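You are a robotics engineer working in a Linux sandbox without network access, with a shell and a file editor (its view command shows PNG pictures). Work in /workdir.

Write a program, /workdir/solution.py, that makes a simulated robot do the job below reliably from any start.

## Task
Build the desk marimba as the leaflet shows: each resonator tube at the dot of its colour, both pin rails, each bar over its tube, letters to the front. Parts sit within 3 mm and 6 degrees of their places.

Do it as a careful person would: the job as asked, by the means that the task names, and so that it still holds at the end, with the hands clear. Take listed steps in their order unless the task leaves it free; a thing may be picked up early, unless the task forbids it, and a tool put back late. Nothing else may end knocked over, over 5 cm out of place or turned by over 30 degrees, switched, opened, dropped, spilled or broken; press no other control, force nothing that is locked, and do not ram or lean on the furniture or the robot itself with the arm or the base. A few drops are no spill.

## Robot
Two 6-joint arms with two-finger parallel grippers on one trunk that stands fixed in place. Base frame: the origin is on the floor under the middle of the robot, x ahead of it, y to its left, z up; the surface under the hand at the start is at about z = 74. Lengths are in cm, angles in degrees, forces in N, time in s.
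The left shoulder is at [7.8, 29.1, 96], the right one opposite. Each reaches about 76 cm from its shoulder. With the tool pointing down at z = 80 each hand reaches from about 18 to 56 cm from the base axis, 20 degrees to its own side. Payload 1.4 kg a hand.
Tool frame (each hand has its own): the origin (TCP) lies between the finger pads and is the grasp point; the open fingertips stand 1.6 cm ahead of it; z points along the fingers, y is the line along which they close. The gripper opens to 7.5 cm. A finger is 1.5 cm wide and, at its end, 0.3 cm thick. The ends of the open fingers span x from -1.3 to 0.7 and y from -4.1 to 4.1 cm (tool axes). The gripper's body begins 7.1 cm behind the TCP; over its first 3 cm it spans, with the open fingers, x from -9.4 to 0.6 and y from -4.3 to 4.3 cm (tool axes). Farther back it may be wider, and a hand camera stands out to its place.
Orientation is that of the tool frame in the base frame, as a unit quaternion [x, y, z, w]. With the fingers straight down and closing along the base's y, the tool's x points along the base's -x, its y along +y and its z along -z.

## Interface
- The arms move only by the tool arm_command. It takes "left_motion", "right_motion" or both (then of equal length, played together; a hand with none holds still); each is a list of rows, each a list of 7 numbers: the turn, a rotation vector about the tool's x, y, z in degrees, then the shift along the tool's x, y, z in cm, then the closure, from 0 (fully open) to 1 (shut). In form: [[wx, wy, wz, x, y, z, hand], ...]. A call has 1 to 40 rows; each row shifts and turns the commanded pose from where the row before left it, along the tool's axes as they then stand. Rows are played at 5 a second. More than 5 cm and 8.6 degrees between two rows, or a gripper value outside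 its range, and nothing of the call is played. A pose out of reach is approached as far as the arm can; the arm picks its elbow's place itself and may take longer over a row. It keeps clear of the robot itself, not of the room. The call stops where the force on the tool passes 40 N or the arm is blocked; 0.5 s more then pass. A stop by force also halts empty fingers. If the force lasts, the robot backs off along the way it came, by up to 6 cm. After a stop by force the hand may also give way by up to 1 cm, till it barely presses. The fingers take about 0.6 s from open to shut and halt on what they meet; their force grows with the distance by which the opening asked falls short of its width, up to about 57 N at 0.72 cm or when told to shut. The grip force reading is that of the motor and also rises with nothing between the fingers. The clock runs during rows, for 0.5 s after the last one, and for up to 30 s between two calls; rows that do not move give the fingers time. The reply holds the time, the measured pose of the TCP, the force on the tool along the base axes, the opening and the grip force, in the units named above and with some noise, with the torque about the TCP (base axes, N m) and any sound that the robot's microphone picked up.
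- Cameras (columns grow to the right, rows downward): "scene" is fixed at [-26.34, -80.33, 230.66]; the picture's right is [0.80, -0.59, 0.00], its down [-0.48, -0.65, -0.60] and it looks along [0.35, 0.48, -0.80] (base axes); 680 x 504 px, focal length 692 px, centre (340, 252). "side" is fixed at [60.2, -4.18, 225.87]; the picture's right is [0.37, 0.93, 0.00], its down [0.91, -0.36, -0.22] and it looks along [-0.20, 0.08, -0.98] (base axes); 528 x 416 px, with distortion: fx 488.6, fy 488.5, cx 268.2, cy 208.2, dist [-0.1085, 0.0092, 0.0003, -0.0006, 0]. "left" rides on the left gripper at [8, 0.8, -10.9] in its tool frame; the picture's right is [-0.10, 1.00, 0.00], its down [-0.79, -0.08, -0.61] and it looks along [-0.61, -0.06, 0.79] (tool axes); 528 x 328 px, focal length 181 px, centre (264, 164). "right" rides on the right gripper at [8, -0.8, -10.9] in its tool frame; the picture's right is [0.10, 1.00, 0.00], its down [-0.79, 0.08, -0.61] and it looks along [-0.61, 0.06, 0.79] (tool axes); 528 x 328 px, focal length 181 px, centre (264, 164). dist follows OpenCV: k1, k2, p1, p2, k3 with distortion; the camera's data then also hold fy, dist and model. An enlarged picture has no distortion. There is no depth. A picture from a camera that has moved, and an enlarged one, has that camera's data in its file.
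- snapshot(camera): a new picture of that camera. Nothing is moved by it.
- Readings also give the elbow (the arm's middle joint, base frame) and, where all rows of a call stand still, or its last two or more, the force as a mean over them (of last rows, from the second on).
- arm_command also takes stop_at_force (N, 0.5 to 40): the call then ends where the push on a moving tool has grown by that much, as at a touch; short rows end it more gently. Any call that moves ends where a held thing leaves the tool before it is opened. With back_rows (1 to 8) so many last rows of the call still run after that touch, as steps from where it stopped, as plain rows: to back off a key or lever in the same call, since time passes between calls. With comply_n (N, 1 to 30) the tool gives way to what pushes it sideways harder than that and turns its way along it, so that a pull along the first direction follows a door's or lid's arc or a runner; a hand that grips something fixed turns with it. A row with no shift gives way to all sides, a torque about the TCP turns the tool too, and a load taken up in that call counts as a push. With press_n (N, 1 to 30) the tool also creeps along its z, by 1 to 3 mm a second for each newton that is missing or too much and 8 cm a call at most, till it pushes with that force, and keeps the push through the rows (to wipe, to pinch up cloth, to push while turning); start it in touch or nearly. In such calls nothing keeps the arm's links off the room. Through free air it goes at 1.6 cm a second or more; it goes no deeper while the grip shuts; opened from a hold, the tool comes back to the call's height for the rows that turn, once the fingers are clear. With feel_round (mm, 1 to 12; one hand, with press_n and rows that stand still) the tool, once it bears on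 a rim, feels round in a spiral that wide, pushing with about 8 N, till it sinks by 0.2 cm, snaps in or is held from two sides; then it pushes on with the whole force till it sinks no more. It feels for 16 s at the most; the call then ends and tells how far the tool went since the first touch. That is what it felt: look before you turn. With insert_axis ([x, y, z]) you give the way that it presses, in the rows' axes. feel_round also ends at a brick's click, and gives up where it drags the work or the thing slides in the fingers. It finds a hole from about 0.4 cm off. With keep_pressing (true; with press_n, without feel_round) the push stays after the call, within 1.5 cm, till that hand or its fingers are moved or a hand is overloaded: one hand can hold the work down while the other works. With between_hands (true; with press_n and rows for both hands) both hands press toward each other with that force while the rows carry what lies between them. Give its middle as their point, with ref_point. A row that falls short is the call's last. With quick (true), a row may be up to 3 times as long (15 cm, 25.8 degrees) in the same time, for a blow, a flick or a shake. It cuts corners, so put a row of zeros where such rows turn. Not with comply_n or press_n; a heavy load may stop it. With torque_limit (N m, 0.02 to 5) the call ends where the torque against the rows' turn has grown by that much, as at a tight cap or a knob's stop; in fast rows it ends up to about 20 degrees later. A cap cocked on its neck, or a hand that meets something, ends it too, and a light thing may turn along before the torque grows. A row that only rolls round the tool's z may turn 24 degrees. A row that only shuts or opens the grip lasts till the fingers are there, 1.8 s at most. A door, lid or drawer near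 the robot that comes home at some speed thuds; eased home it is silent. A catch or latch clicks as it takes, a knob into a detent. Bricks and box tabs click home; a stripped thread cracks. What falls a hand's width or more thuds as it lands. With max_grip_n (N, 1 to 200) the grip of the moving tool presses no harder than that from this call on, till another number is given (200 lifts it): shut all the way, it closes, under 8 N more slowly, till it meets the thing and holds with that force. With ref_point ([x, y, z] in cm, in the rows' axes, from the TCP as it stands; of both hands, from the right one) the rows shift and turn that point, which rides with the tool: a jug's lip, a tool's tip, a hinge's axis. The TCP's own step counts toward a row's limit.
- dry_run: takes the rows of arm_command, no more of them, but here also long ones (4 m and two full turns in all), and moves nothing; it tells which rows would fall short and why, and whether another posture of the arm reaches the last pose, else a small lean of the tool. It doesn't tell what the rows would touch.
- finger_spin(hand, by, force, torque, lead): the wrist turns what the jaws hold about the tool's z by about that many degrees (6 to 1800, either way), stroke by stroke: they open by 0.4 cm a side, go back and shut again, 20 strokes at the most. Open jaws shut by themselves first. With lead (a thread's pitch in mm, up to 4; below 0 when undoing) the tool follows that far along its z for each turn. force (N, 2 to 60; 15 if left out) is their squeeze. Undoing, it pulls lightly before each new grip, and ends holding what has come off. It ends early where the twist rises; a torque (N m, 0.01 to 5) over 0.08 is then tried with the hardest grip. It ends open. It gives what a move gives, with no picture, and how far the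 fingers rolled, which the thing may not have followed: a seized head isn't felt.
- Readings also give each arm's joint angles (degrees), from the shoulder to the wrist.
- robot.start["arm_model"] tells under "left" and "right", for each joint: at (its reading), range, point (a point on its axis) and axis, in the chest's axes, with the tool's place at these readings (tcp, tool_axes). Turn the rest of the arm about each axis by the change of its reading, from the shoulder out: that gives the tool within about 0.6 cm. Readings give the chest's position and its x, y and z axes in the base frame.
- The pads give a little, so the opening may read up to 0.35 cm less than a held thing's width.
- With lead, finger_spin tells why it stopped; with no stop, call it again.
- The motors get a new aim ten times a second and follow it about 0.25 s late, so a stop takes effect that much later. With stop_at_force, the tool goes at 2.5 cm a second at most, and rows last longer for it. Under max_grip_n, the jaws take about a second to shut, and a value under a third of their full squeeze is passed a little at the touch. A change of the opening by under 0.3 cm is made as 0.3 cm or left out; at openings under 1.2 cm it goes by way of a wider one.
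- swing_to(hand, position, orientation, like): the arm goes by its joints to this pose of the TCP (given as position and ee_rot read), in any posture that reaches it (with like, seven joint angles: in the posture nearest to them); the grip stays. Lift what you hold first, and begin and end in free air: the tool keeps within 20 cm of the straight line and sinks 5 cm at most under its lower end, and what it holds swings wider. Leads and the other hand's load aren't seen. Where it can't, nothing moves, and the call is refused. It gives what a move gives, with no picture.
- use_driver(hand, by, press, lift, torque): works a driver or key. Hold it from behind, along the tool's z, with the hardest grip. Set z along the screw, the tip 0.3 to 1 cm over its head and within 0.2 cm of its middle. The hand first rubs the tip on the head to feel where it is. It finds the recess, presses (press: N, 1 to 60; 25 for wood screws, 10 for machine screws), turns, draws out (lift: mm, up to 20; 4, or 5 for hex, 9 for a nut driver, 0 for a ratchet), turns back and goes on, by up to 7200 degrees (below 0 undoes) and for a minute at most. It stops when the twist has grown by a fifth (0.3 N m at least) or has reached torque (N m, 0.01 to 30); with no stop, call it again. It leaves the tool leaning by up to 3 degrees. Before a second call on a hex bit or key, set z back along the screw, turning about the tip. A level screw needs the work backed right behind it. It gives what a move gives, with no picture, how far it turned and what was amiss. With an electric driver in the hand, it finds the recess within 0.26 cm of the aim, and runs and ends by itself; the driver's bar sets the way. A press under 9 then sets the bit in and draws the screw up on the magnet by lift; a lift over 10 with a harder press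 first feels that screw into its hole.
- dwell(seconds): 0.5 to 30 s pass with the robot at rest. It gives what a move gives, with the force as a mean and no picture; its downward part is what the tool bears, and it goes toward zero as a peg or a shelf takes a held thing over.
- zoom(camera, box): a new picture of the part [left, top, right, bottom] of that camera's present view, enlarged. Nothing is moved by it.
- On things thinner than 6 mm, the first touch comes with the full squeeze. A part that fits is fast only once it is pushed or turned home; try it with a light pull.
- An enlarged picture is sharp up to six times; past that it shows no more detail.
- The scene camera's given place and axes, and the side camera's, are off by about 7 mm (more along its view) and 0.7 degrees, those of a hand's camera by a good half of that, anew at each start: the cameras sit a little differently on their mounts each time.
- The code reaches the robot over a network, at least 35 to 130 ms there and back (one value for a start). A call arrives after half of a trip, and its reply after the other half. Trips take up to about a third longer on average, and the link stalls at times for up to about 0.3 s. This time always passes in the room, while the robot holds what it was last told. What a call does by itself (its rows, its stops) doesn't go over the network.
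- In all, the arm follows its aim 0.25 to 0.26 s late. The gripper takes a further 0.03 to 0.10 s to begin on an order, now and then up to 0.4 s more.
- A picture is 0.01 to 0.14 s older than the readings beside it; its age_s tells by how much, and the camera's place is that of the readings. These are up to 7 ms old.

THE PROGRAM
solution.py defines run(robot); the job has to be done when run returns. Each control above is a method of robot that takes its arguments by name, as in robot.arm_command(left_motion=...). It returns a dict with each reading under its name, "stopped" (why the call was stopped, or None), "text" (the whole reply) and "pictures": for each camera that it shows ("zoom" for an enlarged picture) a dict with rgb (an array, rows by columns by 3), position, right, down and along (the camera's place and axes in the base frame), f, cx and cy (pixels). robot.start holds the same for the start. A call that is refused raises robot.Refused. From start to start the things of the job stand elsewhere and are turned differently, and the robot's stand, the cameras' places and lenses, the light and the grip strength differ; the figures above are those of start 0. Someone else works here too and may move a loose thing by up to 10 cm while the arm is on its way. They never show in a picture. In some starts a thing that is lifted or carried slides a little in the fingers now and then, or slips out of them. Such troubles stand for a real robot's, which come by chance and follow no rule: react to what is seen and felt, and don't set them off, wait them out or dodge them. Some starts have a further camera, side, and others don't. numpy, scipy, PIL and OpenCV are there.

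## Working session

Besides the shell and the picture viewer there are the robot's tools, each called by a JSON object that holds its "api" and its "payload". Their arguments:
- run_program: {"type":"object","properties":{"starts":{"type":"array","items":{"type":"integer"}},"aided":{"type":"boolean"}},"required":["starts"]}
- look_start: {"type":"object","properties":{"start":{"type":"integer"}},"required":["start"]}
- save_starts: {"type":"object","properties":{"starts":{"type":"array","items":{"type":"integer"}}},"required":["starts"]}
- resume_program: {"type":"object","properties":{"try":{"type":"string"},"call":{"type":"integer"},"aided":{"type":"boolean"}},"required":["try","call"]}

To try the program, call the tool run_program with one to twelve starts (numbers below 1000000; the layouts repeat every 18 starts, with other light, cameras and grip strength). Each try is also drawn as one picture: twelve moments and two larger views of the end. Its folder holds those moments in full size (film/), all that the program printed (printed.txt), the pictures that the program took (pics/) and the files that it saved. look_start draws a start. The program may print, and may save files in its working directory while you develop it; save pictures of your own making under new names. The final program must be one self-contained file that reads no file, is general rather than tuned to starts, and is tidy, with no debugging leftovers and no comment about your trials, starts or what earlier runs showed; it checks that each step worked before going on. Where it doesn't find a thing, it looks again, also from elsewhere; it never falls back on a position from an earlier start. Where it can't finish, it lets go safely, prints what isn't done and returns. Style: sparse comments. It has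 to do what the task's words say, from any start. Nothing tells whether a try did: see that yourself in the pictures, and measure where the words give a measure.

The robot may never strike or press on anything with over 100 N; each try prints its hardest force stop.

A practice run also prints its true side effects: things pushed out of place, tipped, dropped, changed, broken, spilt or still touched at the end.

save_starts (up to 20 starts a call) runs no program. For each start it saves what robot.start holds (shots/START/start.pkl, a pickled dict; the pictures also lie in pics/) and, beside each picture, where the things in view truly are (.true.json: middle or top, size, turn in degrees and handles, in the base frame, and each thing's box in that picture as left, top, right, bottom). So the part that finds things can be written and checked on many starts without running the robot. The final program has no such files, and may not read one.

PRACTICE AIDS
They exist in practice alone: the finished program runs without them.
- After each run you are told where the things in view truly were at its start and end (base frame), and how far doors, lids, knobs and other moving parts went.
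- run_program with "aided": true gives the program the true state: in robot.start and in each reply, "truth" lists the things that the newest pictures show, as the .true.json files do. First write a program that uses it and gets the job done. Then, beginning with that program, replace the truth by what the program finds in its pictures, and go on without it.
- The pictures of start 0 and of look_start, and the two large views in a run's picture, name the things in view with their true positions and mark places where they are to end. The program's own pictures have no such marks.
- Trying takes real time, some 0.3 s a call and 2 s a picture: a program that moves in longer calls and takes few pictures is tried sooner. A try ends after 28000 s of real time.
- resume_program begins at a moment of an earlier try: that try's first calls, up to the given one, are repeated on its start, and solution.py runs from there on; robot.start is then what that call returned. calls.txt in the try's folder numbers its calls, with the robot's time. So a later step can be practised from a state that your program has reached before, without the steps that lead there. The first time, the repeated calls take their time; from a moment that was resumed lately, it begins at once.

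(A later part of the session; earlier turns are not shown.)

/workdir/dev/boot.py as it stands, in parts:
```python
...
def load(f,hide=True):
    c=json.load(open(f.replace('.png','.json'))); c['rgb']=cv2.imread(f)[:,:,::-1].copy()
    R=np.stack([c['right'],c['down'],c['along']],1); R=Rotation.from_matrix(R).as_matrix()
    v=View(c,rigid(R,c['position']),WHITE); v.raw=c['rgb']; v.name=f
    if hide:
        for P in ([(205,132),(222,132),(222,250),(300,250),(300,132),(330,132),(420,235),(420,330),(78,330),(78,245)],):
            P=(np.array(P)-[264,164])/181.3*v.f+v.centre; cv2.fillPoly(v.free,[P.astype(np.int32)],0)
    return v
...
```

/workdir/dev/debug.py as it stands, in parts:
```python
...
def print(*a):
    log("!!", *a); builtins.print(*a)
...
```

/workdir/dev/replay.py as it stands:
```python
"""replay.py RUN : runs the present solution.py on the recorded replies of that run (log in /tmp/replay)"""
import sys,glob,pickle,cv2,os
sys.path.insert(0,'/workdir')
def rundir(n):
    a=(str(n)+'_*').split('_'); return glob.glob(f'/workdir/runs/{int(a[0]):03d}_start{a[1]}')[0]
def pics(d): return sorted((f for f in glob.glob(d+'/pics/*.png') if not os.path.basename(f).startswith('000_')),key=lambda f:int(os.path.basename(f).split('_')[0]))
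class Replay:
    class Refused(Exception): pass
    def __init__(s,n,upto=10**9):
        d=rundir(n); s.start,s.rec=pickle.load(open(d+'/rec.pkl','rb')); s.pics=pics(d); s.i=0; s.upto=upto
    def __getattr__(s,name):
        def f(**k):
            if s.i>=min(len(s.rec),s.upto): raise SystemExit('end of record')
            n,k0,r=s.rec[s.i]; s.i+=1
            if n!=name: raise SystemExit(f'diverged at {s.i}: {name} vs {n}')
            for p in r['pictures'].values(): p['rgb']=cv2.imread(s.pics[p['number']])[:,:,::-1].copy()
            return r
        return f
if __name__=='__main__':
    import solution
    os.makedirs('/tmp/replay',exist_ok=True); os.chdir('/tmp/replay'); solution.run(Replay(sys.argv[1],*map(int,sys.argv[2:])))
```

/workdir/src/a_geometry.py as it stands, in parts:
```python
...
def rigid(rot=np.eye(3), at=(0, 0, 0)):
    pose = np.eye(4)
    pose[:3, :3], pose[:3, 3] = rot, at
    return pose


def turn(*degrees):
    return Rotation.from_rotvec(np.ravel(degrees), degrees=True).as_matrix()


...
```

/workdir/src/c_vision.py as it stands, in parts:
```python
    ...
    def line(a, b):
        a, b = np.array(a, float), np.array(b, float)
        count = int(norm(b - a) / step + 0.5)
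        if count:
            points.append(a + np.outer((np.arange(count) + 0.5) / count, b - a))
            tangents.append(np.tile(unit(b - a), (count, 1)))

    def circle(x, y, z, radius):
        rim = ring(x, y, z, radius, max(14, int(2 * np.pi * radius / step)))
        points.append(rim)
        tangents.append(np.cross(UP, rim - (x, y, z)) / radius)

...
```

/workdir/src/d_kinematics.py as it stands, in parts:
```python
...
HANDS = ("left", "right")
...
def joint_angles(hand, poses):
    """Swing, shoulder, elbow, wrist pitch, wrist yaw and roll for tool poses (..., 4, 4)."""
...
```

```bash
cd /workdir && python3 dev/ov.py 10_1 2 1.6 623 651 666 737 1069 448; dev/lg 10_1 615 745 170
```

```text
615 grip .82/51 [-.08 .01 -.] [-. -.01 .01]
615 offsets .87/179 [-.07 .06 -1.39] [-.12 -.15 .15] [-2. -2. .1]
617 grip .84/57 [.05 .01 .] [-. .01 -.01]
617 offsets .88/219 [.07 -.08 -1.6] [-.29 -.19 .12] [4.8 2.2 7.6]
620 inspect .89/88 frame .92
620 sits pink tube [-. -.06 -.03] [-.78 .05 .12]
620 sits pink tube [-. -.06 -.03] [-.78 .05 .12]
620 ===== pink tube seated
620 ===== rear rail
620 plan rear rail left (30.7 4.8 76.0 y-87 t-10 r0) total 1.9 here .6 seat 1.3
621 travel right (26.0 -38.0 98.0 y-0 t-0 r0) off [.14 -.09 .13] [-18. -6. 112. 71. . -19.]
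622 travel left (30.7 4.8 87.4 y-87 t-10 r0) off [-.19 -.13 -.2] [-52. 35. 86. 66. 3. 35.]
623 missed rear rail
623 observe left level [.1 -.02 -.22] | frame .74/210 [.03 -.27 -.05] | front rail .83/182 [.63 -1.75 .3]
623 !! rear rail: the rear rail is not where it was
624 travel left (30.5 4.6 87.4 y-87 t-9 r0) off [.05 .05 .14] [-52. 35. 85. 66. 3. 35.]
625 travel left (26.0 12.0 98.0 y-0 t-0 r0) off [.07 -.18 .04] [-36. 6. 98. 75. -2. -34.]
628 observe left level [.02 .13 -.03] | rear rail .92/598 [.3 -.06 .09] | frame .78/425 [.02 -.36 -.02] | front rail .93/656 [.27 -.18 .04] | purple bar .76/155 [.56 -.55
628 plan rear rail left (30.8 3.9 75.8 y-85 t34 r0) total 2.7 here 1.2 seat 1.5
629 travel left (30.8 3.9 87.4 y-85 t34 r0) off [-.05 .35 .17] [-39. 8. 124. 21. -25. 39.]
630 missed teal bar
630 observe left level [-.2 -.51 .59] | rear rail .70/108 [.3 1.33 .23] | frame .63/243 [.1 -.35 .03] | front rail .83/129 [.11 -.9 .3]
630 pick 4.0 off [-.47 -1.09 -11.15] [.72 -.86 2.3] change [-.58 -.58 .39] [.47 . .7]
632 missed teal bar
632 observe left level [.14 .46 .07] | rear rail .73/147 [.7 .22 .16] | front rail .89/128 [-.17 -1. .05] | frame .73/205 [-.23 -.21 -.07]
632 pick 1.8 off [-.06 .34 -3.95] [.29 .14 -.09] change [-.27 -.64 .19] [.62 -. .92]
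634 missed teal bar
634 observe left level [-.17 -.43 .01] | rear rail .78/227 [.15 .36 .01] | front rail .88/137 [-.26 -.35 -.02]
634 pick 1.5 off [-.03 .08 -1.59] [-.26 -.19 .18] change [-.32 -.59 .22] [.56 . .83]
635 at [-.03 .01 -.03] [. -.9 1.4]
636 gap 1.54 [. -.4 2.9]
638 grip .69/131 [-.16 -.42 -.17] [.02 -.02 -.12]
638 destination direct -.6 best 1.5
639 travel left (51.7 4.1 89.2 y-95 t34 r0) off [.67 .16 .31] [-23. 54. 47. 65. -34. 68.]
640 observe left level [-.04 .61 .26] | frame .81/125 [-.04 .38 .01] | teal bar .66/35 [.48 -.95 .05]
643 grip .70/135 [.25 -.11 -.02] [. .03 .04]
643 offsets .69/110 [.24 .21 1.99] [.23 -.1 2.12] [.2 -.56 -.5] [2.7 -1.8 -.3]
647 grip .69/134 [.01 -.03 -.01] [. . -.01]
647 offsets .80/93 [.21 .41 1.32] [.2 .34 1.69] [.61 .58 -.1] [-4.9 1.2 -1.4]
651 grip .71/134 [-.04 -. -.03] [. -. -.01]
651 offsets .72/92 [.01 .36 1.13] [.01 .52 1.12] [-.01 .9 .27] [-3.8 1.3 -1.6]
655 grip .65/136 [.18 -.02 .12] [. .02 .04]
655 offsets .72/85 [-.15 -.37 .03] [-.14 -.13 -.06] [-.14 -.47 .39] [4.9 -1.9 .8]
659 grip .67/135 [.08 -. -.03] [. -. .]
659 offsets .72/81 [-.06 .05 .32] [-.06 -. .34] [.04 -.2 -.08] [1.2 . -.4]
661 grip .67/132 [-.22 .02 -.01] [. -. -.01]
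661 offsets .76/70 [-.07 -.01 -.97] [-.08 -.1 -1.02] [-.07 -.05 -.14] [5.2 -.8 -1.7]
663 grip .69/137 [.17 -.05 .02] [-. . .02]
663 offsets .74/53 [-.06 -.03 -1.29] [-.06 -.09 -1.16] [.22 -.36 -.09] [1.4 .7 .6]
666 inspect .76/224 frame .62
666 sits rear rail [-.04 -.24 .36] [.87 -.27 -.1]
667 travel left (40.0 14.0 97.0 y-20 t12 r0) off [-.03 -.16 .15] [-24. 20. 83. 63. -3. -4.]
671 observe left level [.09 .07 .05] | rear rail .76/481 [.76 -1.14 8.11] | frame .87/1059 [.36 -.02 .04] | purple bar .79/156 [.11 -.03 -.04] | orange bar .79/165 [.37 -
671 sits rear rail [.09 .07 .11] [-.84 1.08 .47]
671 ===== rear rail seated
671 ===== front rail
671 sits front rail [18.21 -.66 -8.] [. . -4.59]
671 plan front rail left (24.1 5.4 76.0 y-94 t10 r0) total .3 here .1 seat .2
672 travel left (24.1 5.4 89.8 y-94 t10 r0) off [.09 .24 -.2] [-54. 10. 113. 49. -8. 38.]
673 missed front rail
673 missed teal bar
673 observe left level [-.72 -.14 -.01] | frame .78/399 [-.05 -.01 -.]
673 !! front rail: the front rail is not where it was
674 travel left (24.2 5.6 89.8 y-92 t8 r-0) off [-.02 -.05 -.17] [-54. 10. 113. 49. -8. 38.]
675 travel left (26.0 12.0 98.0 y-0 t-0 r0) off [.14 -.16 .08] [-35. 6. 98. 74. -3. -34.]
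678 observe left level [-.22 .03 -.01] | front rail .94/656 [.45 -.1 .09] | frame .78/544 [.08 -.22 .01] | purple bar .76/154 [.73 -.79 -.17] | orange bar .79/202 [.04 -.
678 sits front rail [17.68 -1.11 -8.] [. . -3.5]
678 plan front rail right (24.5 5.3 75.9 y87 t20 r0) total .7 here .3 seat .4
679 travel left (26.0 38.0 98.0 y-0 t-0 r0) off [-.54 -.05 -.04] [20. -5. 111. 73. -2. 19.]
680 travel right (24.5 5.3 89.8 y87 t20 r0) off [.31 -.08 .5] [60. 18. 101. 39. 10. -24.]
681 missed front rail
681 missed purple bar
681 observe right level [-.07 .69 .49] | frame .79/458 [-.02 .19 .02]
681 !! front rail: the front rail is not where it was
682 travel right (24.9 5.2 89.8 y86 t20 r-0) off [.05 .08 .04] [60. 19. 100. 39. 11. -24.]
683 travel right (26.0 -38.0 98.0 y-0 t-0 r0) off [.47 .33 -.33] [-18. -6. 112. 70. 1. -19.]
684 travel left (26.0 12.0 98.0 y-0 t-0 r0) off [-.07 . .03] [-35. 5. 100. 74. -3. -34.]
687 observe left level [.12 -.04 -.06] | front rail .96/654 [.45 -.15 .08] | frame .79/569 [-.06 -.31 -.02] | purple bar .76/152 [.74 -.47 -.13] | orange bar .79/203 [.06
687 sits front rail [-17.71 1.07 -8.] [. . -3.44]
687 plan front rail left (24.6 6.1 75.9 y-93 t27 r0) total 2.3 here 1.5 seat .8
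688 travel left (24.6 6.1 89.8 y-93 t27 r0) off [.17 .31 .03] [-45. -2. 127. 35. -21. 42.]
689 observe left level [-.03 .28 .04] | front rail .68/71 [-.12 .46 .08] | frame .76/350 [.01 -.01 -.]
689 pick 4.0 off [-.73 -.98 -13.92] [.28 -.93 1.23] change [-.62 -.53 .32] [-.15 . -.29]
691 observe left level [.17 -.13 -.09] | front rail .73/161 [1.39 .84 .17] | frame .77/262 [-.31 -.23 -.04]
691 pick 1.8 off [-.04 .2 -4.08] [.01 .46 .19] change [-.59 -.76 .3] [.37 -. .72]
693 observe left level [.02 .41 .19] | front rail .75/270 [-.01 .11 .01]
693 pick 1.5 off [.14 .22 -1.73] [.15 .27 -.08] change [-.5 -.7 .26] [.34 . .67]
695 at [-.2 .11 .06] [-.7 1.4 .]
696 gap 1.54 [1.3 -.7 .9]
698 grip .63/156 [-.57 .14 -.19] [.01 -.01 -.18]
698 destination direct -1.2 best .2
699 travel left (41.3 4.3 90.2 y-90 t28 r0) off [.09 .02 .01] [-31. 27. 89. 46. -25. 54.]
700 missed teal bar
700 observe left level [-.62 .43 .16] | frame .88/340 [-.05 .06 .]
703 grip .60/145 [-.07 .08 -.05] [. -.02 -.01]
703 offsets .93/343 [.14 .08 1.97] [.15 -.1 2.03] [.1 .27 -.3] [-1. -.7 -1.]
707 grip .62/140 [-.21 .05 -.02] [-. -.01 -.02]
707 offsets .91/330 [-.01 .16 .76] [-.01 .12 .64] [-.18 .19 -.06] [.5 .1 -.4]
711 grip .62/140 [-.13 .06 -.02] [. -. -.01]
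711 offsets .89/336 [-.09 -.07 .31] [-.1 -. .23] [-.13 -.3 .1] [-3.4 .9 -.8]
715 grip .61/142 [-.13 .04 .01] [-. -. -.01]
715 offsets .89/335 [-.11 -.03 .15] [-.11 -.02 .08] [-.11 -.25 .02] [-2.1 1.6 -2.2]
719 grip .62/139 [.01 .02 .] [-. . .]
719 offsets .87/335 [-.1 -.08 .13] [-.11 .12 .03] [-.16 .08 .33] [-.6 2.7 -3.6]
723 grip .62/139 [.16 .01 .02] [. .01 -.01]
723 offsets .90/336 [-.09 -.08 .39] [-.1 .08 .22] [-.27 -.02 .25] [2. 1.1 .3]
725 grip .62/139 [-.02 .04 -.02] [. . -.]
725 offsets .87/331 [-.09 -.09 -.11] [-.1 -.01 -.3] [-.32 .15 .13] [-.1 1.7 1.4]
727 grip .62/135 [-.05 .03 .07] [-. . .]
727 offsets .89/318 [-.08 -.09 -.89] [-.09 -.01 -1.2] [-.51 -.38 .12] [-3. 3.6 -.3]
729 grip .61/124 [-.9 .07 .14] [-. -.02 .05]
729 offsets .86/311 [-.06 -.12 -1.16] [-.08 .05 -2.03] [-1.42 -.23 .28] [-.7 2.4 2.3]
732 inspect .41/179 frame .88
733 travel left (40.0 14.0 97.0 y-20 t12 r0) off [.19 -.24 .16] [-24. 20. 83. 63. -2. -4.]
737 observe left level [.05 -.02 -.06] | front rail .79/435 [.81 1.39 8.29] | frame .84/1136 [.08 -.07 .01] | purple bar .79/152 [.12 .12 .02] | orange bar .79/161 [.76 .
737 sits front rail [.03 .09 .28] [-.83 -1.37 .19]
737 plan front rail left (42.2 4.9 84.3 y-89 t9 r-1) total .4 here .2 seat .2
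738 travel left (42.2 4.9 91.3 y-89 t9 r-1) off [-.04 .13 .08] [-35. 39. 66. 69. -10. 52.]
739 observe left level [-.23 .06 -.06] | front rail .70/43 [1.13 -.12 .02] | frame .77/451 [-.09 . -.] | teal bar .66/42 [1.41 .19 -.25]
739 pick 4.0 off [13.37 -1.35 -15.43] [.53 -1.34 6.91] change [-.16 13.5 8.1] [-.41 -.76 5.81]
739 plan front rail right (55.4 -1.1 76.0 y85 t27 r12) total 21.9 here 16.4 seat 5.5
740 travel left (26.0 38.0 98.0 y-0 t-0 r0) off [.59 .01 -.07] [19. -3. 109. 73. -2. 20.]
741 travel right (48.2 -5.3 90.3 y85 t27 r12) off [.55 -.42 -.39] [24. 55. 43. 76. 30. -57.]
742 missed front rail
742 missed frame
742 observe right level [. . .]
742 !! front rail: the front rail is not where it was
743 travel right (48.3 -5.9 90.3 y84 t26 r12) off [-.49 -.09 -.2] [24. 53. 46. 76. 30. -57.]
744 travel right (26.0 -38.0 98.0 y-0 t-0 r0) off [.4 -.05 -.8] [-19. -6. 113. 69. 2. -20.]
745 travel left (40.0 14.0 97.0 y-20 t12 r0) off [-.14 .34 -.04] [-24. 19. 84. 63. -2. -4.]
```

View /tmp/a.png

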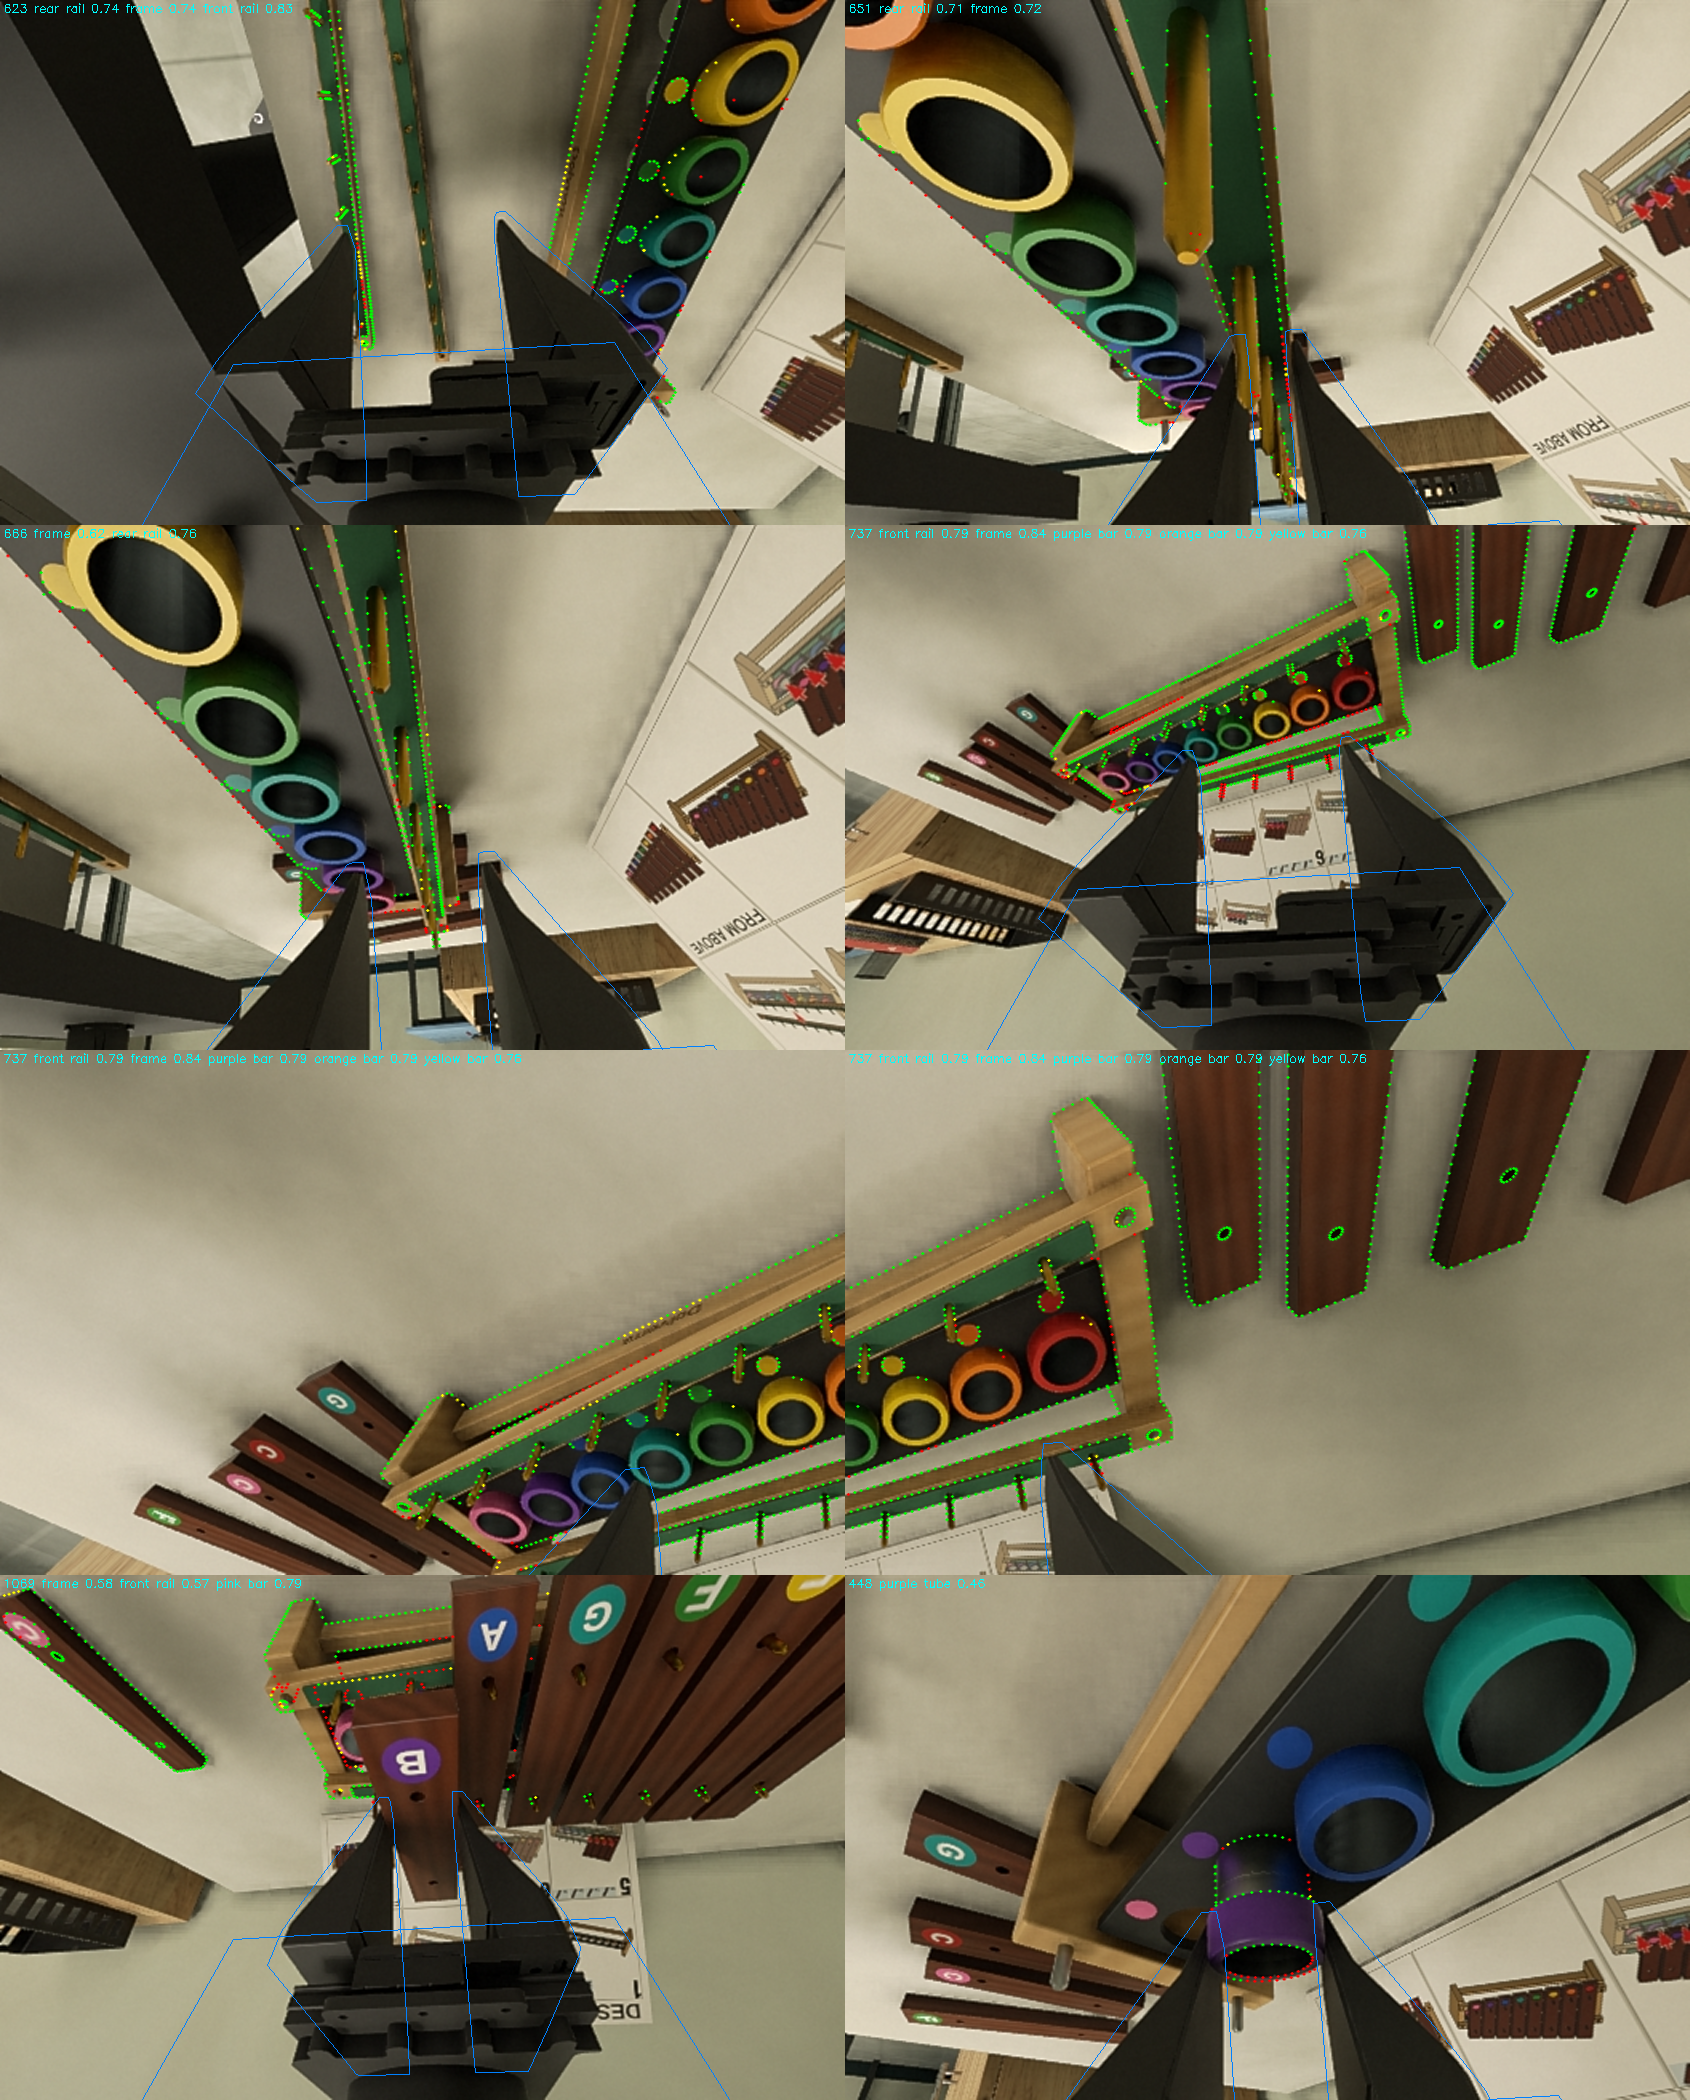

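```bash
cd /workdir && dev/lg 10_12 0 2000 130 '!!|=====.*(FAIL|seated)|TEXT' | head -60; echo; dev/lg 10_1 505 575 130 'offsets|BLOCK|plan|!!|travel'
```

```text
109 ===== red tube seated
111 !! orange tube: the orange tube is not where it was
168 ===== orange tube seated
206 ===== yellow tube seated
250 ===== green tube seated
298 ===== teal tube seated
363 !! blue tube: the blue tube does not go in
422 ===== blue tube seated
440 !! purple tube: the purple tube has shifted in the fingers
524 !! purple tube: the purple tube does not go in
575 ===== purple tube seated
634 ===== pink tube seated
696 ===== rear rail seated
698 !! front rail: the front rail is not where it was
716 !! front rail: the front rail is not held as it should be
737 TEXT left hand out of reach, approached as far as the arm can: row 1 (row 1: the arm can't take that pose from this posture; s
738 !! front rail: the front rail is not where it was
751 !! front rail: the front rail is not where it was
759 !! front rail: the front rail is not where it was
766 ===== front rail FAILED
777 !! red bar: the red bar is not held as it should be
794 TEXT left hand out of reach, approached as far as the arm can: row 22 (row 22: the arm can't take that pose from this posture;
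1002 ===== red bar seated
1096 !! orange bar: the orange bar is not where it was
1114 !! orange bar: the frame is not where it was
1192 !! orange bar: the frame is out of sight
1193 !! st):

507 plan pink tube right (26.6 -36.5 77.5 y-15 t-0 r0) total .5 here .1 seat .4
508 travel right (26.6 -36.5 87.3 y-15 t-0 r0) off [-.17 -.16 .3] [-18. -1. 130. 47. 1. -3.]
519 travel right (47.1 -10.3 89.2 y56 t1 r0) off [.18 -.07 -.05] [28. 51. 51. 74. 1. -28.]
523 offsets .92/253 [-.11 .36 2.28] [.13 .15 .27] [-4.1 -2.5 -.7]
526 offsets .93/195 [.16 -.14 .86] [-.25 .41 -.35] [.5 . -.9]
530 offsets .94/247 [-.38 .47 .72] [.64 -.3 -.23] [-4.2 -1.3 -.3]
534 offsets .90/205 [.18 -.35 .02] [-.23 .18 .25] [1.2 1.8 -.3]
538 offsets .84/229 [.03 -.04 .36] [-.42 .23 .3] [.2 -.3 .3]
540 offsets .90/201 [.22 -.36 -.04] [-.44 .1 .24] [3.7 2. 8.6]
540 BLOCKED
545 offsets .92/188 [.02 -.05 .13] [-.18 -.07 .09] [-.3 -.9 -.1]
547 offsets .92/221 [-.08 .13 -.41] [-.31 .16 .13] [-.7 .2 .6]
549 offsets .89/177 [.02 -.07 -1.13] [-.02 -.04 .04] [2.8 2.8 8.2]
549 BLOCKED
552 offsets .90/221 [-.04 .14 -.62] [.07 .29 -.17] [-4.1 -2.9 -1.2]
554 offsets .92/176 [.02 -.05 -1.12] [.11 .32 -.22] [3.2 2. 5.9]
556 offsets .90/177 [.03 -.07 -1.12] [-.1 .32 -.21] [-1.7 -.3 11.3]
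556 BLOCKED
559 offsets .85/207 [.04 -.07 -1.12] [-.41 .4 -.13] [4.1 2.3 .1]
561 offsets .91/176 [.04 -.08 -1.13] [-.36 .2 -.11] [4.5 2. 8.5]
561 BLOCKED
564 offsets .90/181 [.04 -.07 -.91] [-.56 -.1 -.01] [2.5 .7 .]
566 offsets .89/178 [.04 -.06 -1.11] [-.66 -.1 .01] [-2. -1.5 3.6]
566 BLOCKED
569 offsets .90/191 [.03 -.06 -1.14] [-.5 -.05 .13] [4.9 2.9 .1]
571 offsets .93/174 [.03 -.06 -1.16] [-.13 -.21 .09] [3.6 2.9 5.3]
571 BLOCKED
572 !! pink tube: the pink tube does not go in
573 travel right (46.3 -8.6 89.1 y56 t0 r0) off [.09 .1 .39] [30. 53. 46. 77. 1. -26.]
574 travel right (36.1 3.3 89.1 y75 t0 r0) off [-.2 -.35 .12] [50. 49. 54. 74. 2. -26.]
```

```bash
cd /workdir && dev/lg 10_12 300 525 120 'offsets|BLOCK|plan|!!|travel|destin' | head -70; python3 dev/ov.py 10_1 2 1.6 556 617; cp /tmp/a.png /tmp/b.png
```

```text
300 travel right (35.7 -20.7 87.3 y75 t-0 r0) off [-.15 .03 .18] [23. 19. 108. 53. 2. -51.]
309 destination direct 1.1 best .9
310 travel right (48.5 -6.6 89.6 y-57 t1 r1) off [-.1 .03 .06] [23. 56. 42. 82. 2. 80.]
313 offsets .76/274 [-.06 -.5 1.69] [-1.05 -1.06 .18] [4.4 1.1 .4]
317 offsets .79/251 [.04 .31 .65] [-.02 .54 -.35] [.1 -.5 -2.4]
321 offsets .80/254 [-.08 .36 .8] [. .62 -.18] [-3.5 -2.4 -.5]
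324 offsets .79/261 [.05 -.1 .35] [-.24 -.31 -.16] [-4. -2.5 -.2]
327 offsets .80/255 [-.14 -.04 .19] [-.2 -.04 .] [-3.1 -1. .5]
331 offsets .81/255 [-.19 .12 .21] [-.11 .32 .03] [-1.7 -.7 -1.4]
333 offsets .80/264 [-.02 -.05 -.27] [.12 -.17 .07] [1.2 .3 .1]
335 offsets .81/255 [.04 -.04 -.96] [.4 -.01 .07] [-3. -.9 -.2]
337 offsets .80/255 [.08 -.03 -1.78] [-.06 .19 -.05] [1.6 1.5 10.4]
337 BLOCKED
340 offsets .77/250 [.1 .08 -1.14] [.08 . .06] [-.6 -.4 1.]
342 offsets .83/244 [.13 -.02 -1.82] [-.07 -.12 -.05] [2.3 -.1 11.6]
342 BLOCKED
345 offsets .78/245 [.14 -.02 -1.36] [.17 -.35 .04] [2.8 1.4 .2]
347 offsets .79/251 [.12 .01 -1.82] [.35 .25 .08] [2.7 -.1 9.8]
347 BLOCKED
350 offsets .82/255 [.03 -.02 -1.29] [.21 .12 .17] [.6 .4 .4]
352 offsets .77/252 [-.04 -.02 -1.78] [.01 .25 .11] [2.5 -1.4 12.8]
352 BLOCKED
355 offsets .80/254 [-.05 -.03 -1.25] [-.04 -.19 .17] [-.3 -1.3 .2]
357 offsets .80/249 [-.04 -.02 -1.79] [-. .09 .08] [3.2 -1.2 13.6]
357 BLOCKED
360 offsets .82/252 [.01 -.03 -1.32] [.13 -.22 .07] [-.9 -.1 1.4]
362 offsets .80/249 [-.01 -.02 -1.8] [-.18 .25 -.25] [4.4 -1.7 13.8]
362 BLOCKED
363 !! blue tube: the blue tube does not go in
364 travel right (48.4 -7.0 89.5 y-61 t2 r1) off [-.12 -.13 -.31] [23. 52. 51. 77. . 84.]
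364 destination direct inf best .9
365 travel right (36.1 -1.7 89.5 y60 t2 r1) off [-.08 .01 .22] [43. 42. 66. 70. 4. -15.]
373 travel right (36.0 -1.8 87.4 y60 t1 r2) off [-.14 .2 .21] [44. 43. 69. 67. 4. -17.]
374 travel right (26.0 -12.0 98.0 y-0 t-0 r0) off [.23 .13 -.03] [35. 6. 99. 74. 3. 34.]
378 plan blue tube right (36.9 -2.6 78.2 y45 t10 r0) total .9 here .0 seat .9
379 travel right (36.9 -2.6 87.4 y45 t10 r0) off [-.13 -.47 .17] [41. 34. 84. 53. 2. -3.]
388 destination direct -1.5 best .8
389 travel right (47.8 -7.3 89.9 y60 t11 r1) off [.25 .05 .39] [28. 51. 49. 71. 8. -30.]
393 offsets .87/340 [.07 -.31 1.92] [.3 .48 .25] [-1.7 -1.7 -.2]
395 offsets .83/336 [-.1 .07 .92] [.51 .28 .3] [-2. -1.3 -.1]
399 offsets .87/319 [.2 -.1 -.02] [-.31 .31 .14] [4.3 2.3 .3]
403 offsets .86/330 [-.1 .13 .54] [.06 -.07 .08] [-4.3 -1.9 .1]
407 offsets .88/305 [.02 -.1 -.04] [-.16 .16 .06] [3. 1.9 .3]
411 offsets .87/320 [-.03 -.02 .16] [.12 .03 .07] [3.2 1.3 .2]
413 offsets .90/305 [.09 -.05 -.41] [-.06 -.15 -.16] [-1.9 -1.3 -.6]
415 offsets .89/300 [.1 -.04 -.78] [-.17 -.12 -.18] [-4.3 -2.2 .3]
417 offsets .92/293 [.01 .13 -1.5] [.11 -.17 -.18] [.1 -.5 1.5]
419 offsets .86/284 [.08 -.07 -2.3] [-.04 .01 -.21] [-4.5 -2.6 3.2]
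422 plan purple tube left (26.9 30.0 77.6 y-75 t34 r0) total 5.3 here 1.7 seat 3.6
423 travel right (26.0 -38.0 98.0 y-0 t-0 r0) off [-.04 -.11 .32] [-20. -4. 110. 74. 2. -20.]
424 travel left (26.9 30.0 87.4 y-75 t34 r0) off [-.51 .37 .13] [17. -7. 138. 53. -34. 92.]
435 destination direct 2.1 best .6
436 travel left (48.6 -10.9 89.2 y-56 t35 r-1) off [.18 -.4 .57] [-42. 61. 35. 51. -10. 12.]
440 !! purple tube: the purple tube has shifted in the fingers
441 travel left (48.5 -10.0 89.2 y-56 t35 r-1) off [.35 -.33 .07] [-41. 59. 42. 47. -10. 11.]
441 destination direct inf best .7
442 travel left (35.6 -7.3 89.2 y-45 t35 r-1) off [-.37 .38 .11] [-51. 28. 93. 28. 1. -7.]
450 travel left (36.0 -7.6 87.4 y-44 t36 r-1) off [.09 -.03 -.14] [-51. 30. 96. 21. 2. -8.]
451 travel left (26.0 38.0 98.0 y-0 t-0 r0) off [.11 -.02 .49] [19. -1. 107. 76. -1. 18.]
452 travel right (26.0 -12.0 98.0 y-0 t-0 r0) off [.19 .23 -.08] [35. 7. 99. 74. 2. 35.]
456 plan purple tube right (35.8 -8.6 77.8 y46 t-0 r0) total .7 here .1 seat .6
457 travel right (35.8 -8.6 87.3 y46 t-0 r0) off [-.05 -.36 .12] [35. 33. 86. 61. 2. -9.]
466 destination direct -1.7 best .6
467 travel right (48.2 -11.5 89.7 y75 t1 r0) off [.07 -.05 .42] [27. 55. 43. 82. 2. -47.]
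470 offsets .93/191 [.26 -.13 2.14] [.17 .72 .35] [-.2 -.2 1.1]
472 offsets .93/213 [-.08 .06 .98] [.64 .43 .65] [-1.4 -1.3 .8]
476 offsets .93/200 [-.13 -.09 .15] [.12 .15 -.19] [.5 .4 -.5]
478 offsets .92/203 [-.02 .04 .23] [-.11 -.19 -.18] [-.8 .4 -.9]
480 offsets .90/194 [.01 -.08 -.5] [-.24 -.1 -.11] [5.3 4. 1.1]
482 offsets .90/194 [.01 -.08 -.5] [-.17 -.23 -.09] [.4 .8 6.9]
```

View /tmp/b.png

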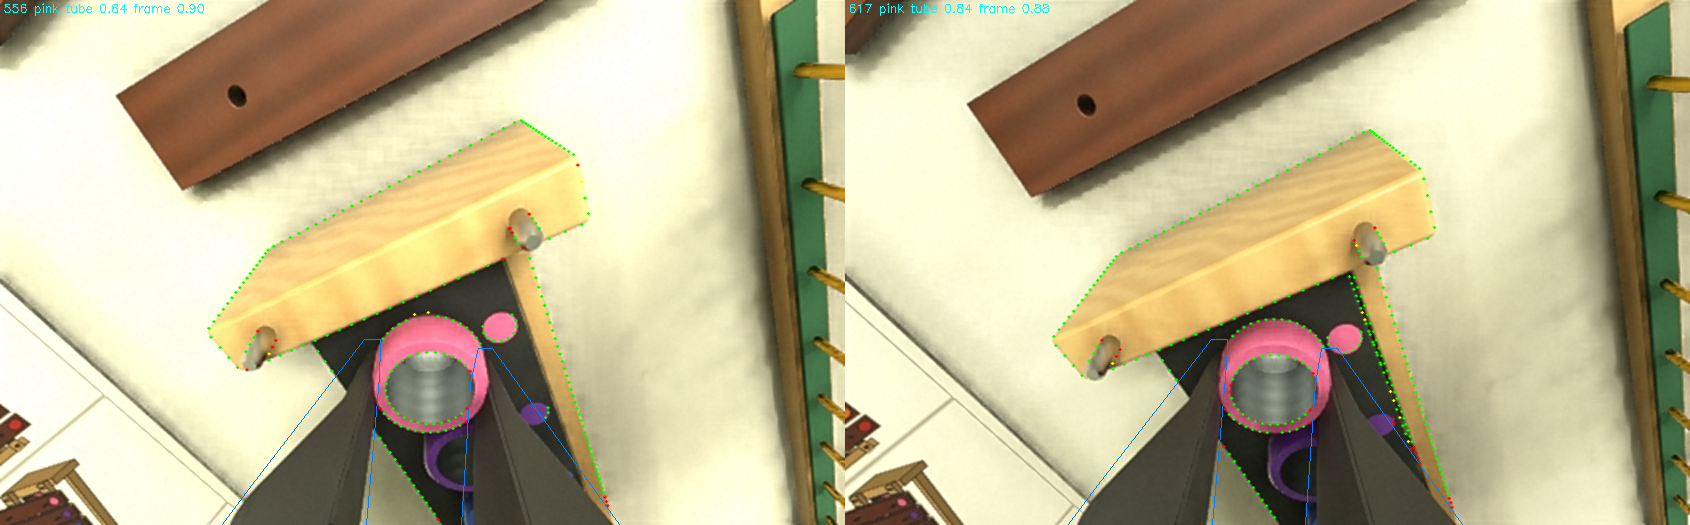

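```bash
cd /workdir && cat > dev/jt.py <<'EOF'
"""jt.py RUN from to : commanded (reconstructed, relative) and read joints"""
import sys,pickle,numpy as np
sys.path[:0]=['/workdir','/workdir/dev']
from replay import *; from solution import *
import builtins; print=builtins.print
d=rundir(sys.argv[1]); start,rec=pickle.load(open(d+'/rec.pkl','rb')); a,b=int(sys.argv[2]),int(sys.argv[3])
rd=lambda r,h: rigid(Rotation.from_quat(r[h+'_ee_rot']).as_matrix(),r[h+'_position'])
cmd={h:rd(start,h) for h in HANDS}
for i,(n,k,r) in enumerate(rec,1):
    if n!='arm_command': continue
    h='left' if 'left_motion' in k else 'right'
    for row in k[h+'_motion']: cmd[h]=cmd[h]@rigid(turn(row[:3]),row[3:6])
    if i<a: cmd[h]=rd(r,h)
    if a<=i<=b:
        q=joint_angles(h,rd(r,h)); c=joint_angles(h,cmd[h])
        print(i,len(k[h+'_motion']),'cmd',c[:4],'read',np.array(r[h+'_joint angles'])[[0,1,3,4]],'diff',(c-q)[:4], np.array(r[h+'_ft_force']))
EOF
python3 dev/jt.py 10_1 521 548
```

```text
521 4 cmd [29.89 52.34 53.66 70.34] read [30.1 51.7 54.9 70.6] diff [-0.26  0.66 -1.36 -0.17] [-0.3 -1.1  0.7]
522 2 cmd [29.64 52.99 52.33 70.16] read [30.  52.8 52.8 70.5] diff [-0.32  0.32 -0.66 -0.25] [-4.1 -2.5 -0.7]
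524 3 cmd [29.83 52.35 56.35 66.93] read [30.1 52.6 56.8 67.9] diff [-0.25 -0.31 -0.45 -0.93] [4.5 2.5 0.1]
525 2 cmd [29.89 51.67 56.66 66.2 ] read [30.1 52.3 56.8 67.4] diff [-0.16 -0.66 -0.2  -1.13] [ 0.5  0.  -0.9]
527 2 cmd [30.07 52.13 56.96 65.22] read [30.2 52.4 56.6 66.8] diff [-0.09 -0.41  0.56 -1.77] [-0.4 -0.8 -0.7]
528 2 cmd [30.14 52.39 57.7  64.58] read [30.4 52.5 58.3 65.3] diff [-0.24 -0.02 -0.63 -0.73] [3.3 1.8 0.7]
529 2 cmd [30.   52.74 56.58 65.59] read [30.2 52.5 56.8 65.9] diff [-0.21  0.27 -0.29 -0.22] [-4.2 -1.3 -0.3]
531 2 cmd [29.97 52.26 58.43 65.09] read [30.2 52.3 59.1 65.8] diff [-0.25  0.05 -0.88 -0.6 ] [4.7 2.7 0.7]
532 2 cmd [29.95 52.02 57.87 64.69] read [30.1 52.3 57.6 65.7] diff [-0.16 -0.35  0.42 -1.21] [-2.4 -1.2 -0.7]
533 2 cmd [30.02 51.69 59.08 64.12] read [30.2 51.9 59.6 65. ] diff [-0.22 -0.01 -0.88 -0.63] [ 1.2  1.8 -0.3]
535 2 cmd [29.97 52.64 56.64 65.53] read [30.2 52.4 57.2 65.8] diff [-0.27  0.31 -0.58 -0.18] [-3.7 -2.3  0.1]
536 2 cmd [29.91 52.95 56.98 65.95] read [30.1 52.8 57.1 66.5] diff [-0.16 -0.07  0.17 -0.75] [-4.4 -2.1  0.2]
537 2 cmd [30.03 52.58 57.72 65.39] read [30.2 52.8 57.3 66.5] diff [-0.17 -0.2   0.3  -1.06] [ 0.2 -0.3  0.3]
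539 2 cmd [30.   52.62 59.42 63.31] read [30.2 52.2 59.6 64.9] diff [-0.16  0.49 -0.34 -1.56] [3.7 2.  8.6]
541 3 cmd [30.02 52.27 56.49 66.84] read [30.2 52.2 56.5 67.3] diff [-0.21  0.13 -0.08 -0.4 ] [-2.8 -3.  -0.2]
542 2 cmd [29.87 53.04 57.38 65.75] read [30.1 52.9 57.3 67.1] diff [-0.22  0.12  0.01 -1.28] [-2.5 -1.6  0.4]
543 2 cmd [29.86 53.01 57.51 64.85] read [30.2 53.  57.7 65.9] diff [-0.26  0.06 -0.17 -1.05] [-1.9 -1.3 -0.2]
544 2 cmd [29.83 52.97 57.32 65.07] read [30.1 52.9 57.6 65.9] diff [-0.24  0.01 -0.28 -0.88] [-0.3 -0.9 -0.1]
546 2 cmd [29.75 53.54 58.1  63.76] read [30.1 53.6 57.6 65.3] diff [-0.33 -0.13  0.57 -1.56] [-0.7  0.2  0.6]
548 3 cmd [29.75 53.18 60.59 61.4 ] read [30.  53.1 60.4 62.8] diff [-0.21  0.16  0.09 -1.25] [2.8 2.8 8.2]
```

```bash
cd /workdir && tail -32 runs/009_start1/solution.py; head -50 runs/009_start1/log.txt | cut -c1-170; tail -22 runs/008_start1/solution.py
```

```text
    finally:
        pickle.dump((robot.start, _REC.rec), open("rec.pkl", "wb")); pickle.dump(FITS, open("fits.pkl", "wb"))
        log("cpu", time.process_time())
KINDS=['tube', 'rail', 'bar']
def _run(robot):
    job=Job(robot); L,R=job.arms
    C=[L.reading.copy()]; play=L.play
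    def p(steps,rest=2,**k):
        for s in steps: C[0]=C[0]@rigid(turn(s[:3]),s[3:6])
        play(steps,rest,**k)
    L.play=p
    job.park(R); t=rigid(pointing(-45,5),(47,8,88)); L.travel(t,86); S=turn(0,0,28)
    e=lambda: S@(L.reading-C[0])[:3,3]
    def step(d,n=1,rest=0): L.play([[0,0,0,*(C[0][:3,:3].T@S.T@np.array(d)/n)]]*n,rest)
    for d in ((.3,0,0),(-.3,0,0),(0,0,.4),(0,0,-.4),(.1,0,0),(-.1,0,0),(0,.2,0),(0,-.2,0)):
        step(d); o=[e()]
        for k in (1,1,1,5,10): L.play([],k); o.append(e())
        log('A',d,*o)
    rng=np.random.default_rng(0)
    for n,rest in ((1,0),(1,2),(1,6),(1,15),(4,0),(4,2),(4,6),(10,0),(10,3)):
        E=[]; D=[]; at=np.zeros(3)
        for i in range(20):
            to=rng.normal(0,.2,3); step(to-at,n,rest); D.append(to-at); at=to; E.append(e())
        log('B',n,rest,'sd',np.std(E,0).round(3)*10,'mm  gain',np.diag(np.linalg.lstsq(np.array(D),np.array(E)-np.mean(E,0),rcond=None)[0]))
    for n,rest in ((1,0),(1,2),(1,8),(4,0),(4,3),(8,0)):
        E=[]
        for j in range(3):
            step((0,0,3.2),2,2)
            for i in range(8):
                step((0,0,-.4),n,rest)
                if i>1: E.append(e())
        log('C',n,rest,'mean',np.mean(E,0)*10,'sd',np.std(E,0)*10)
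   3    6s travel right (26.0 -38.0 98.0 y-0 t-0 r0) off [-0.23 -0.02  0.24] [-18.  -4. 108.  76.  -0. -18.]
   4    8s travel left (47.0 8.0 88.0 y-45 t5 r0) off [-0.01 -0.59  0.31] [-30.  54.  47.  73.  -2.  16.]
  10   13s A (0.3, 0, 0) [ 0.31 -0.5   0.27] [ 0.25 -0.5   0.28] [ 0.25 -0.5   0.28] [ 0.25 -0.5   0.28] [ 0.26 -0.5   0.27] [ 0.27 -0.49  0.27]
  16   17s A (-0.3, 0, 0) [-0.08 -0.46 -0.07] [-0.02 -0.47 -0.07] [-0.02 -0.47 -0.07] [-0.02 -0.47 -0.07] [-0.02 -0.47 -0.06] [-0.02 -0.47 -0.04]
  22   22s A (0, 0, 0.4) [ 0.22 -0.43 -0.08] [ 0.23 -0.42  0.09] [ 0.23 -0.42  0.1 ] [ 0.23 -0.42  0.1 ] [ 0.25 -0.42  0.11] [ 0.26 -0.42  0.13]
  28   26s A (0, 0, -0.4) [-0.06 -0.4   0.01] [-0.01 -0.39  0.  ] [-0.02 -0.39  0.01] [-0.02 -0.39  0.01] [-0.02 -0.39  0.02] [-0.02 -0.39  0.03]
  34   32s A (0.1, 0, 0) [ 0.19 -0.37  0.26] [ 0.2  -0.37  0.26] [ 0.2  -0.37  0.26] [ 0.2  -0.37  0.26] [ 0.21 -0.37  0.26] [ 0.22 -0.36  0.26]
  40   37s A (-0.1, 0, 0) [-0.1  -0.41 -0.1 ] [-0.06 -0.4  -0.09] [-0.06 -0.4  -0.08] [-0.07 -0.41 -0.08] [-0.07 -0.41 -0.07] [-0.07 -0.41 -0.06]
  46   42s A (0, 0.2, 0) [-0.07 -0.47 -0.01] [-0.01 -0.44  0.04] [-0.01 -0.43  0.04] [-0.   -0.43  0.05] [-0.   -0.43  0.06] [ 0.01 -0.42  0.08]
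  52   47s A (0, -0.2, 0) [-0.03 -0.31  0.04] [-0.03 -0.31  0.04] [-0.02 -0.3   0.05] [-0.02 -0.3   0.06] [-0.01 -0.31  0.07] [-0.08 -0.32  0.02]
  72   58s B 1 0 sd [1.89 0.61 1.75] mm  gain [ 0.6  -0.08  0.07]
  92   75s B 1 2 sd [1.32 0.57 1.74] mm  gain [ 0.24 -0.14 -0.04]
 112  101s B 1 6 sd [1.3  0.5  1.81] mm  gain [ 0.26 -0.2   0.01]
 132  148s B 1 15 sd [1.3  0.64 1.78] mm  gain [ 0.29 -0.12  0.12]
 152  165s B 4 0 sd [1.4  0.64 1.99] mm  gain [ 0.33 -0.13 -0.13]
 172  190s B 4 2 sd [1.2  0.57 2.01] mm  gain [ 0.25 -0.19 -0.02]
 192  221s B 4 6 sd [1.11 0.6  1.86] mm  gain [ 0.35 -0.17 -0.  ]
 212  251s B 10 0 sd [1.3  0.82 1.84] mm  gain [ 0.29 -0.13 -0.06]
 232  288s B 10 3 sd [1.54 0.98 2.04] mm  gain [ 0.54 -0.21  0.12]
 259  304s C 1 0 mean [ 0.43 -3.18 -3.01] sd [0.51 0.41 0.67]
 286  324s C 1 2 mean [ 2.47 -3.49 -3.46] sd [0.64 0.38 0.57]
 313  358s C 1 8 mean [ 3.91 -3.43 -3.63] sd [0.7  0.28 0.88]
 340  379s C 4 0 mean [ 3.2  -3.63 -4.39] sd [0.74 0.29 0.9 ]
 367  402s C 4 3 mean [ 2.39 -3.36 -5.25] sd [0.44 0.28 0.75]
 394  426s C 8 0 mean [ 7.64 -4.54 -4.52] sd [4.27 0.71 1.03]
 394  426s cpu 0.879213374
_run = run
def run(robot):
    global _LOG, _REC
    _LOG = open("log.txt", "w"); _REC = Recorder(robot)
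    try:
        _run(_REC)
    except Exception:
        print(traceback.format_exc()[-700:])
    finally:
        pickle.dump((robot.start, _REC.rec), open("rec.pkl", "wb")); pickle.dump(FITS, open("fits.pkl", "wb"))
        log("cpu", time.process_time())
KINDS=['tube', 'rail', 'bar']
def _run(robot):
    job=Job(robot); L,R=job.arms
    job.park(L); job.park(R)
    t=rigid(pointing(90,40),(23,-21.5,79))
    R.travel(t,88); R.follow([t],1.5)
    R.picture()
    v=View(R.picture(),R.pose@R.mount,R.white)
    for z in (74.8,79.6):
        u,w=v.project(np.array([22.9,-17.6,z])); R.picture([u-52,w-32,u+52,w+32])
    R.follow([raised(t,10)])
```

```bash
cd /workdir && cat > /tmp/j2.py <<'EOF'
import sys,pickle,numpy as np
sys.path[:0]=['/workdir','/workdir/dev']
from replay import *; from solution import *
import builtins; print=builtins.print
import matplotlib; matplotlib.use('Agg'); import matplotlib.pyplot as plt
EOF
python3 -c "import matplotlib" ; cat > /tmp/j2.py <<'EOF'
import sys,pickle,numpy as np,cv2
sys.path[:0]=['/workdir','/workdir/dev']
from replay import *; from solution import *
import builtins; print=builtins.print
rd=lambda r,h: rigid(Rotation.from_quat(r[h+'_ee_rot']).as_matrix(),r[h+'_position'])
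runs=['9_1','10_1','10_12']
im=np.full((330*len(runs),330*6,3),255,np.uint8)
for ri,run in enumerate(runs):
    start,rec=pickle.load(open(rundir(run)+'/rec.pkl','rb')); last={h:start for h in HANDS}; D=[]
    for i,(n,k,r) in enumerate(rec,1):
        if n!='arm_command': continue
        h='left' if 'left_motion' in k else 'right'
        c=p=rd(last[h],h)
        for row in np.round(k[h+'_motion'],2): c=c@rigid(turn(row[:3]),row[3:6])
        dc=joint_angles(h,c)-joint_angles(h,p); dr=joint_angles(h,rd(r,h))-joint_angles(h,p)
        if np.abs(dc).max()<4: D.append((dc,dr,joint_angles(h,p)[2]))
        last[h]=r
    for j in range(6):
        o=np.array([330*j+165,330*ri+165]); 
        for a,b in (((-160,0),(160,0)),((0,-160),(0,160)),((-160,160),(160,-160))): cv2.line(im,tuple(map(int,o+a)),tuple(map(int,o+b)),(200,200,200))
        for dc,dr,e in D: cv2.circle(im,(int(o[0]+50*dc[j]),int(o[1]-50*dr[j])),2,(0,0,255) if e<62 else (255,0,0),-1)
cv2.imwrite('/tmp/a.png',im)
EOF
python3 /tmp/j2.py
```

```text
Traceback (most recent call last):
  File "<string>", line 1, in <module>
    import matplotlib
ModuleNotFoundError: No module named 'matplotlib'
```

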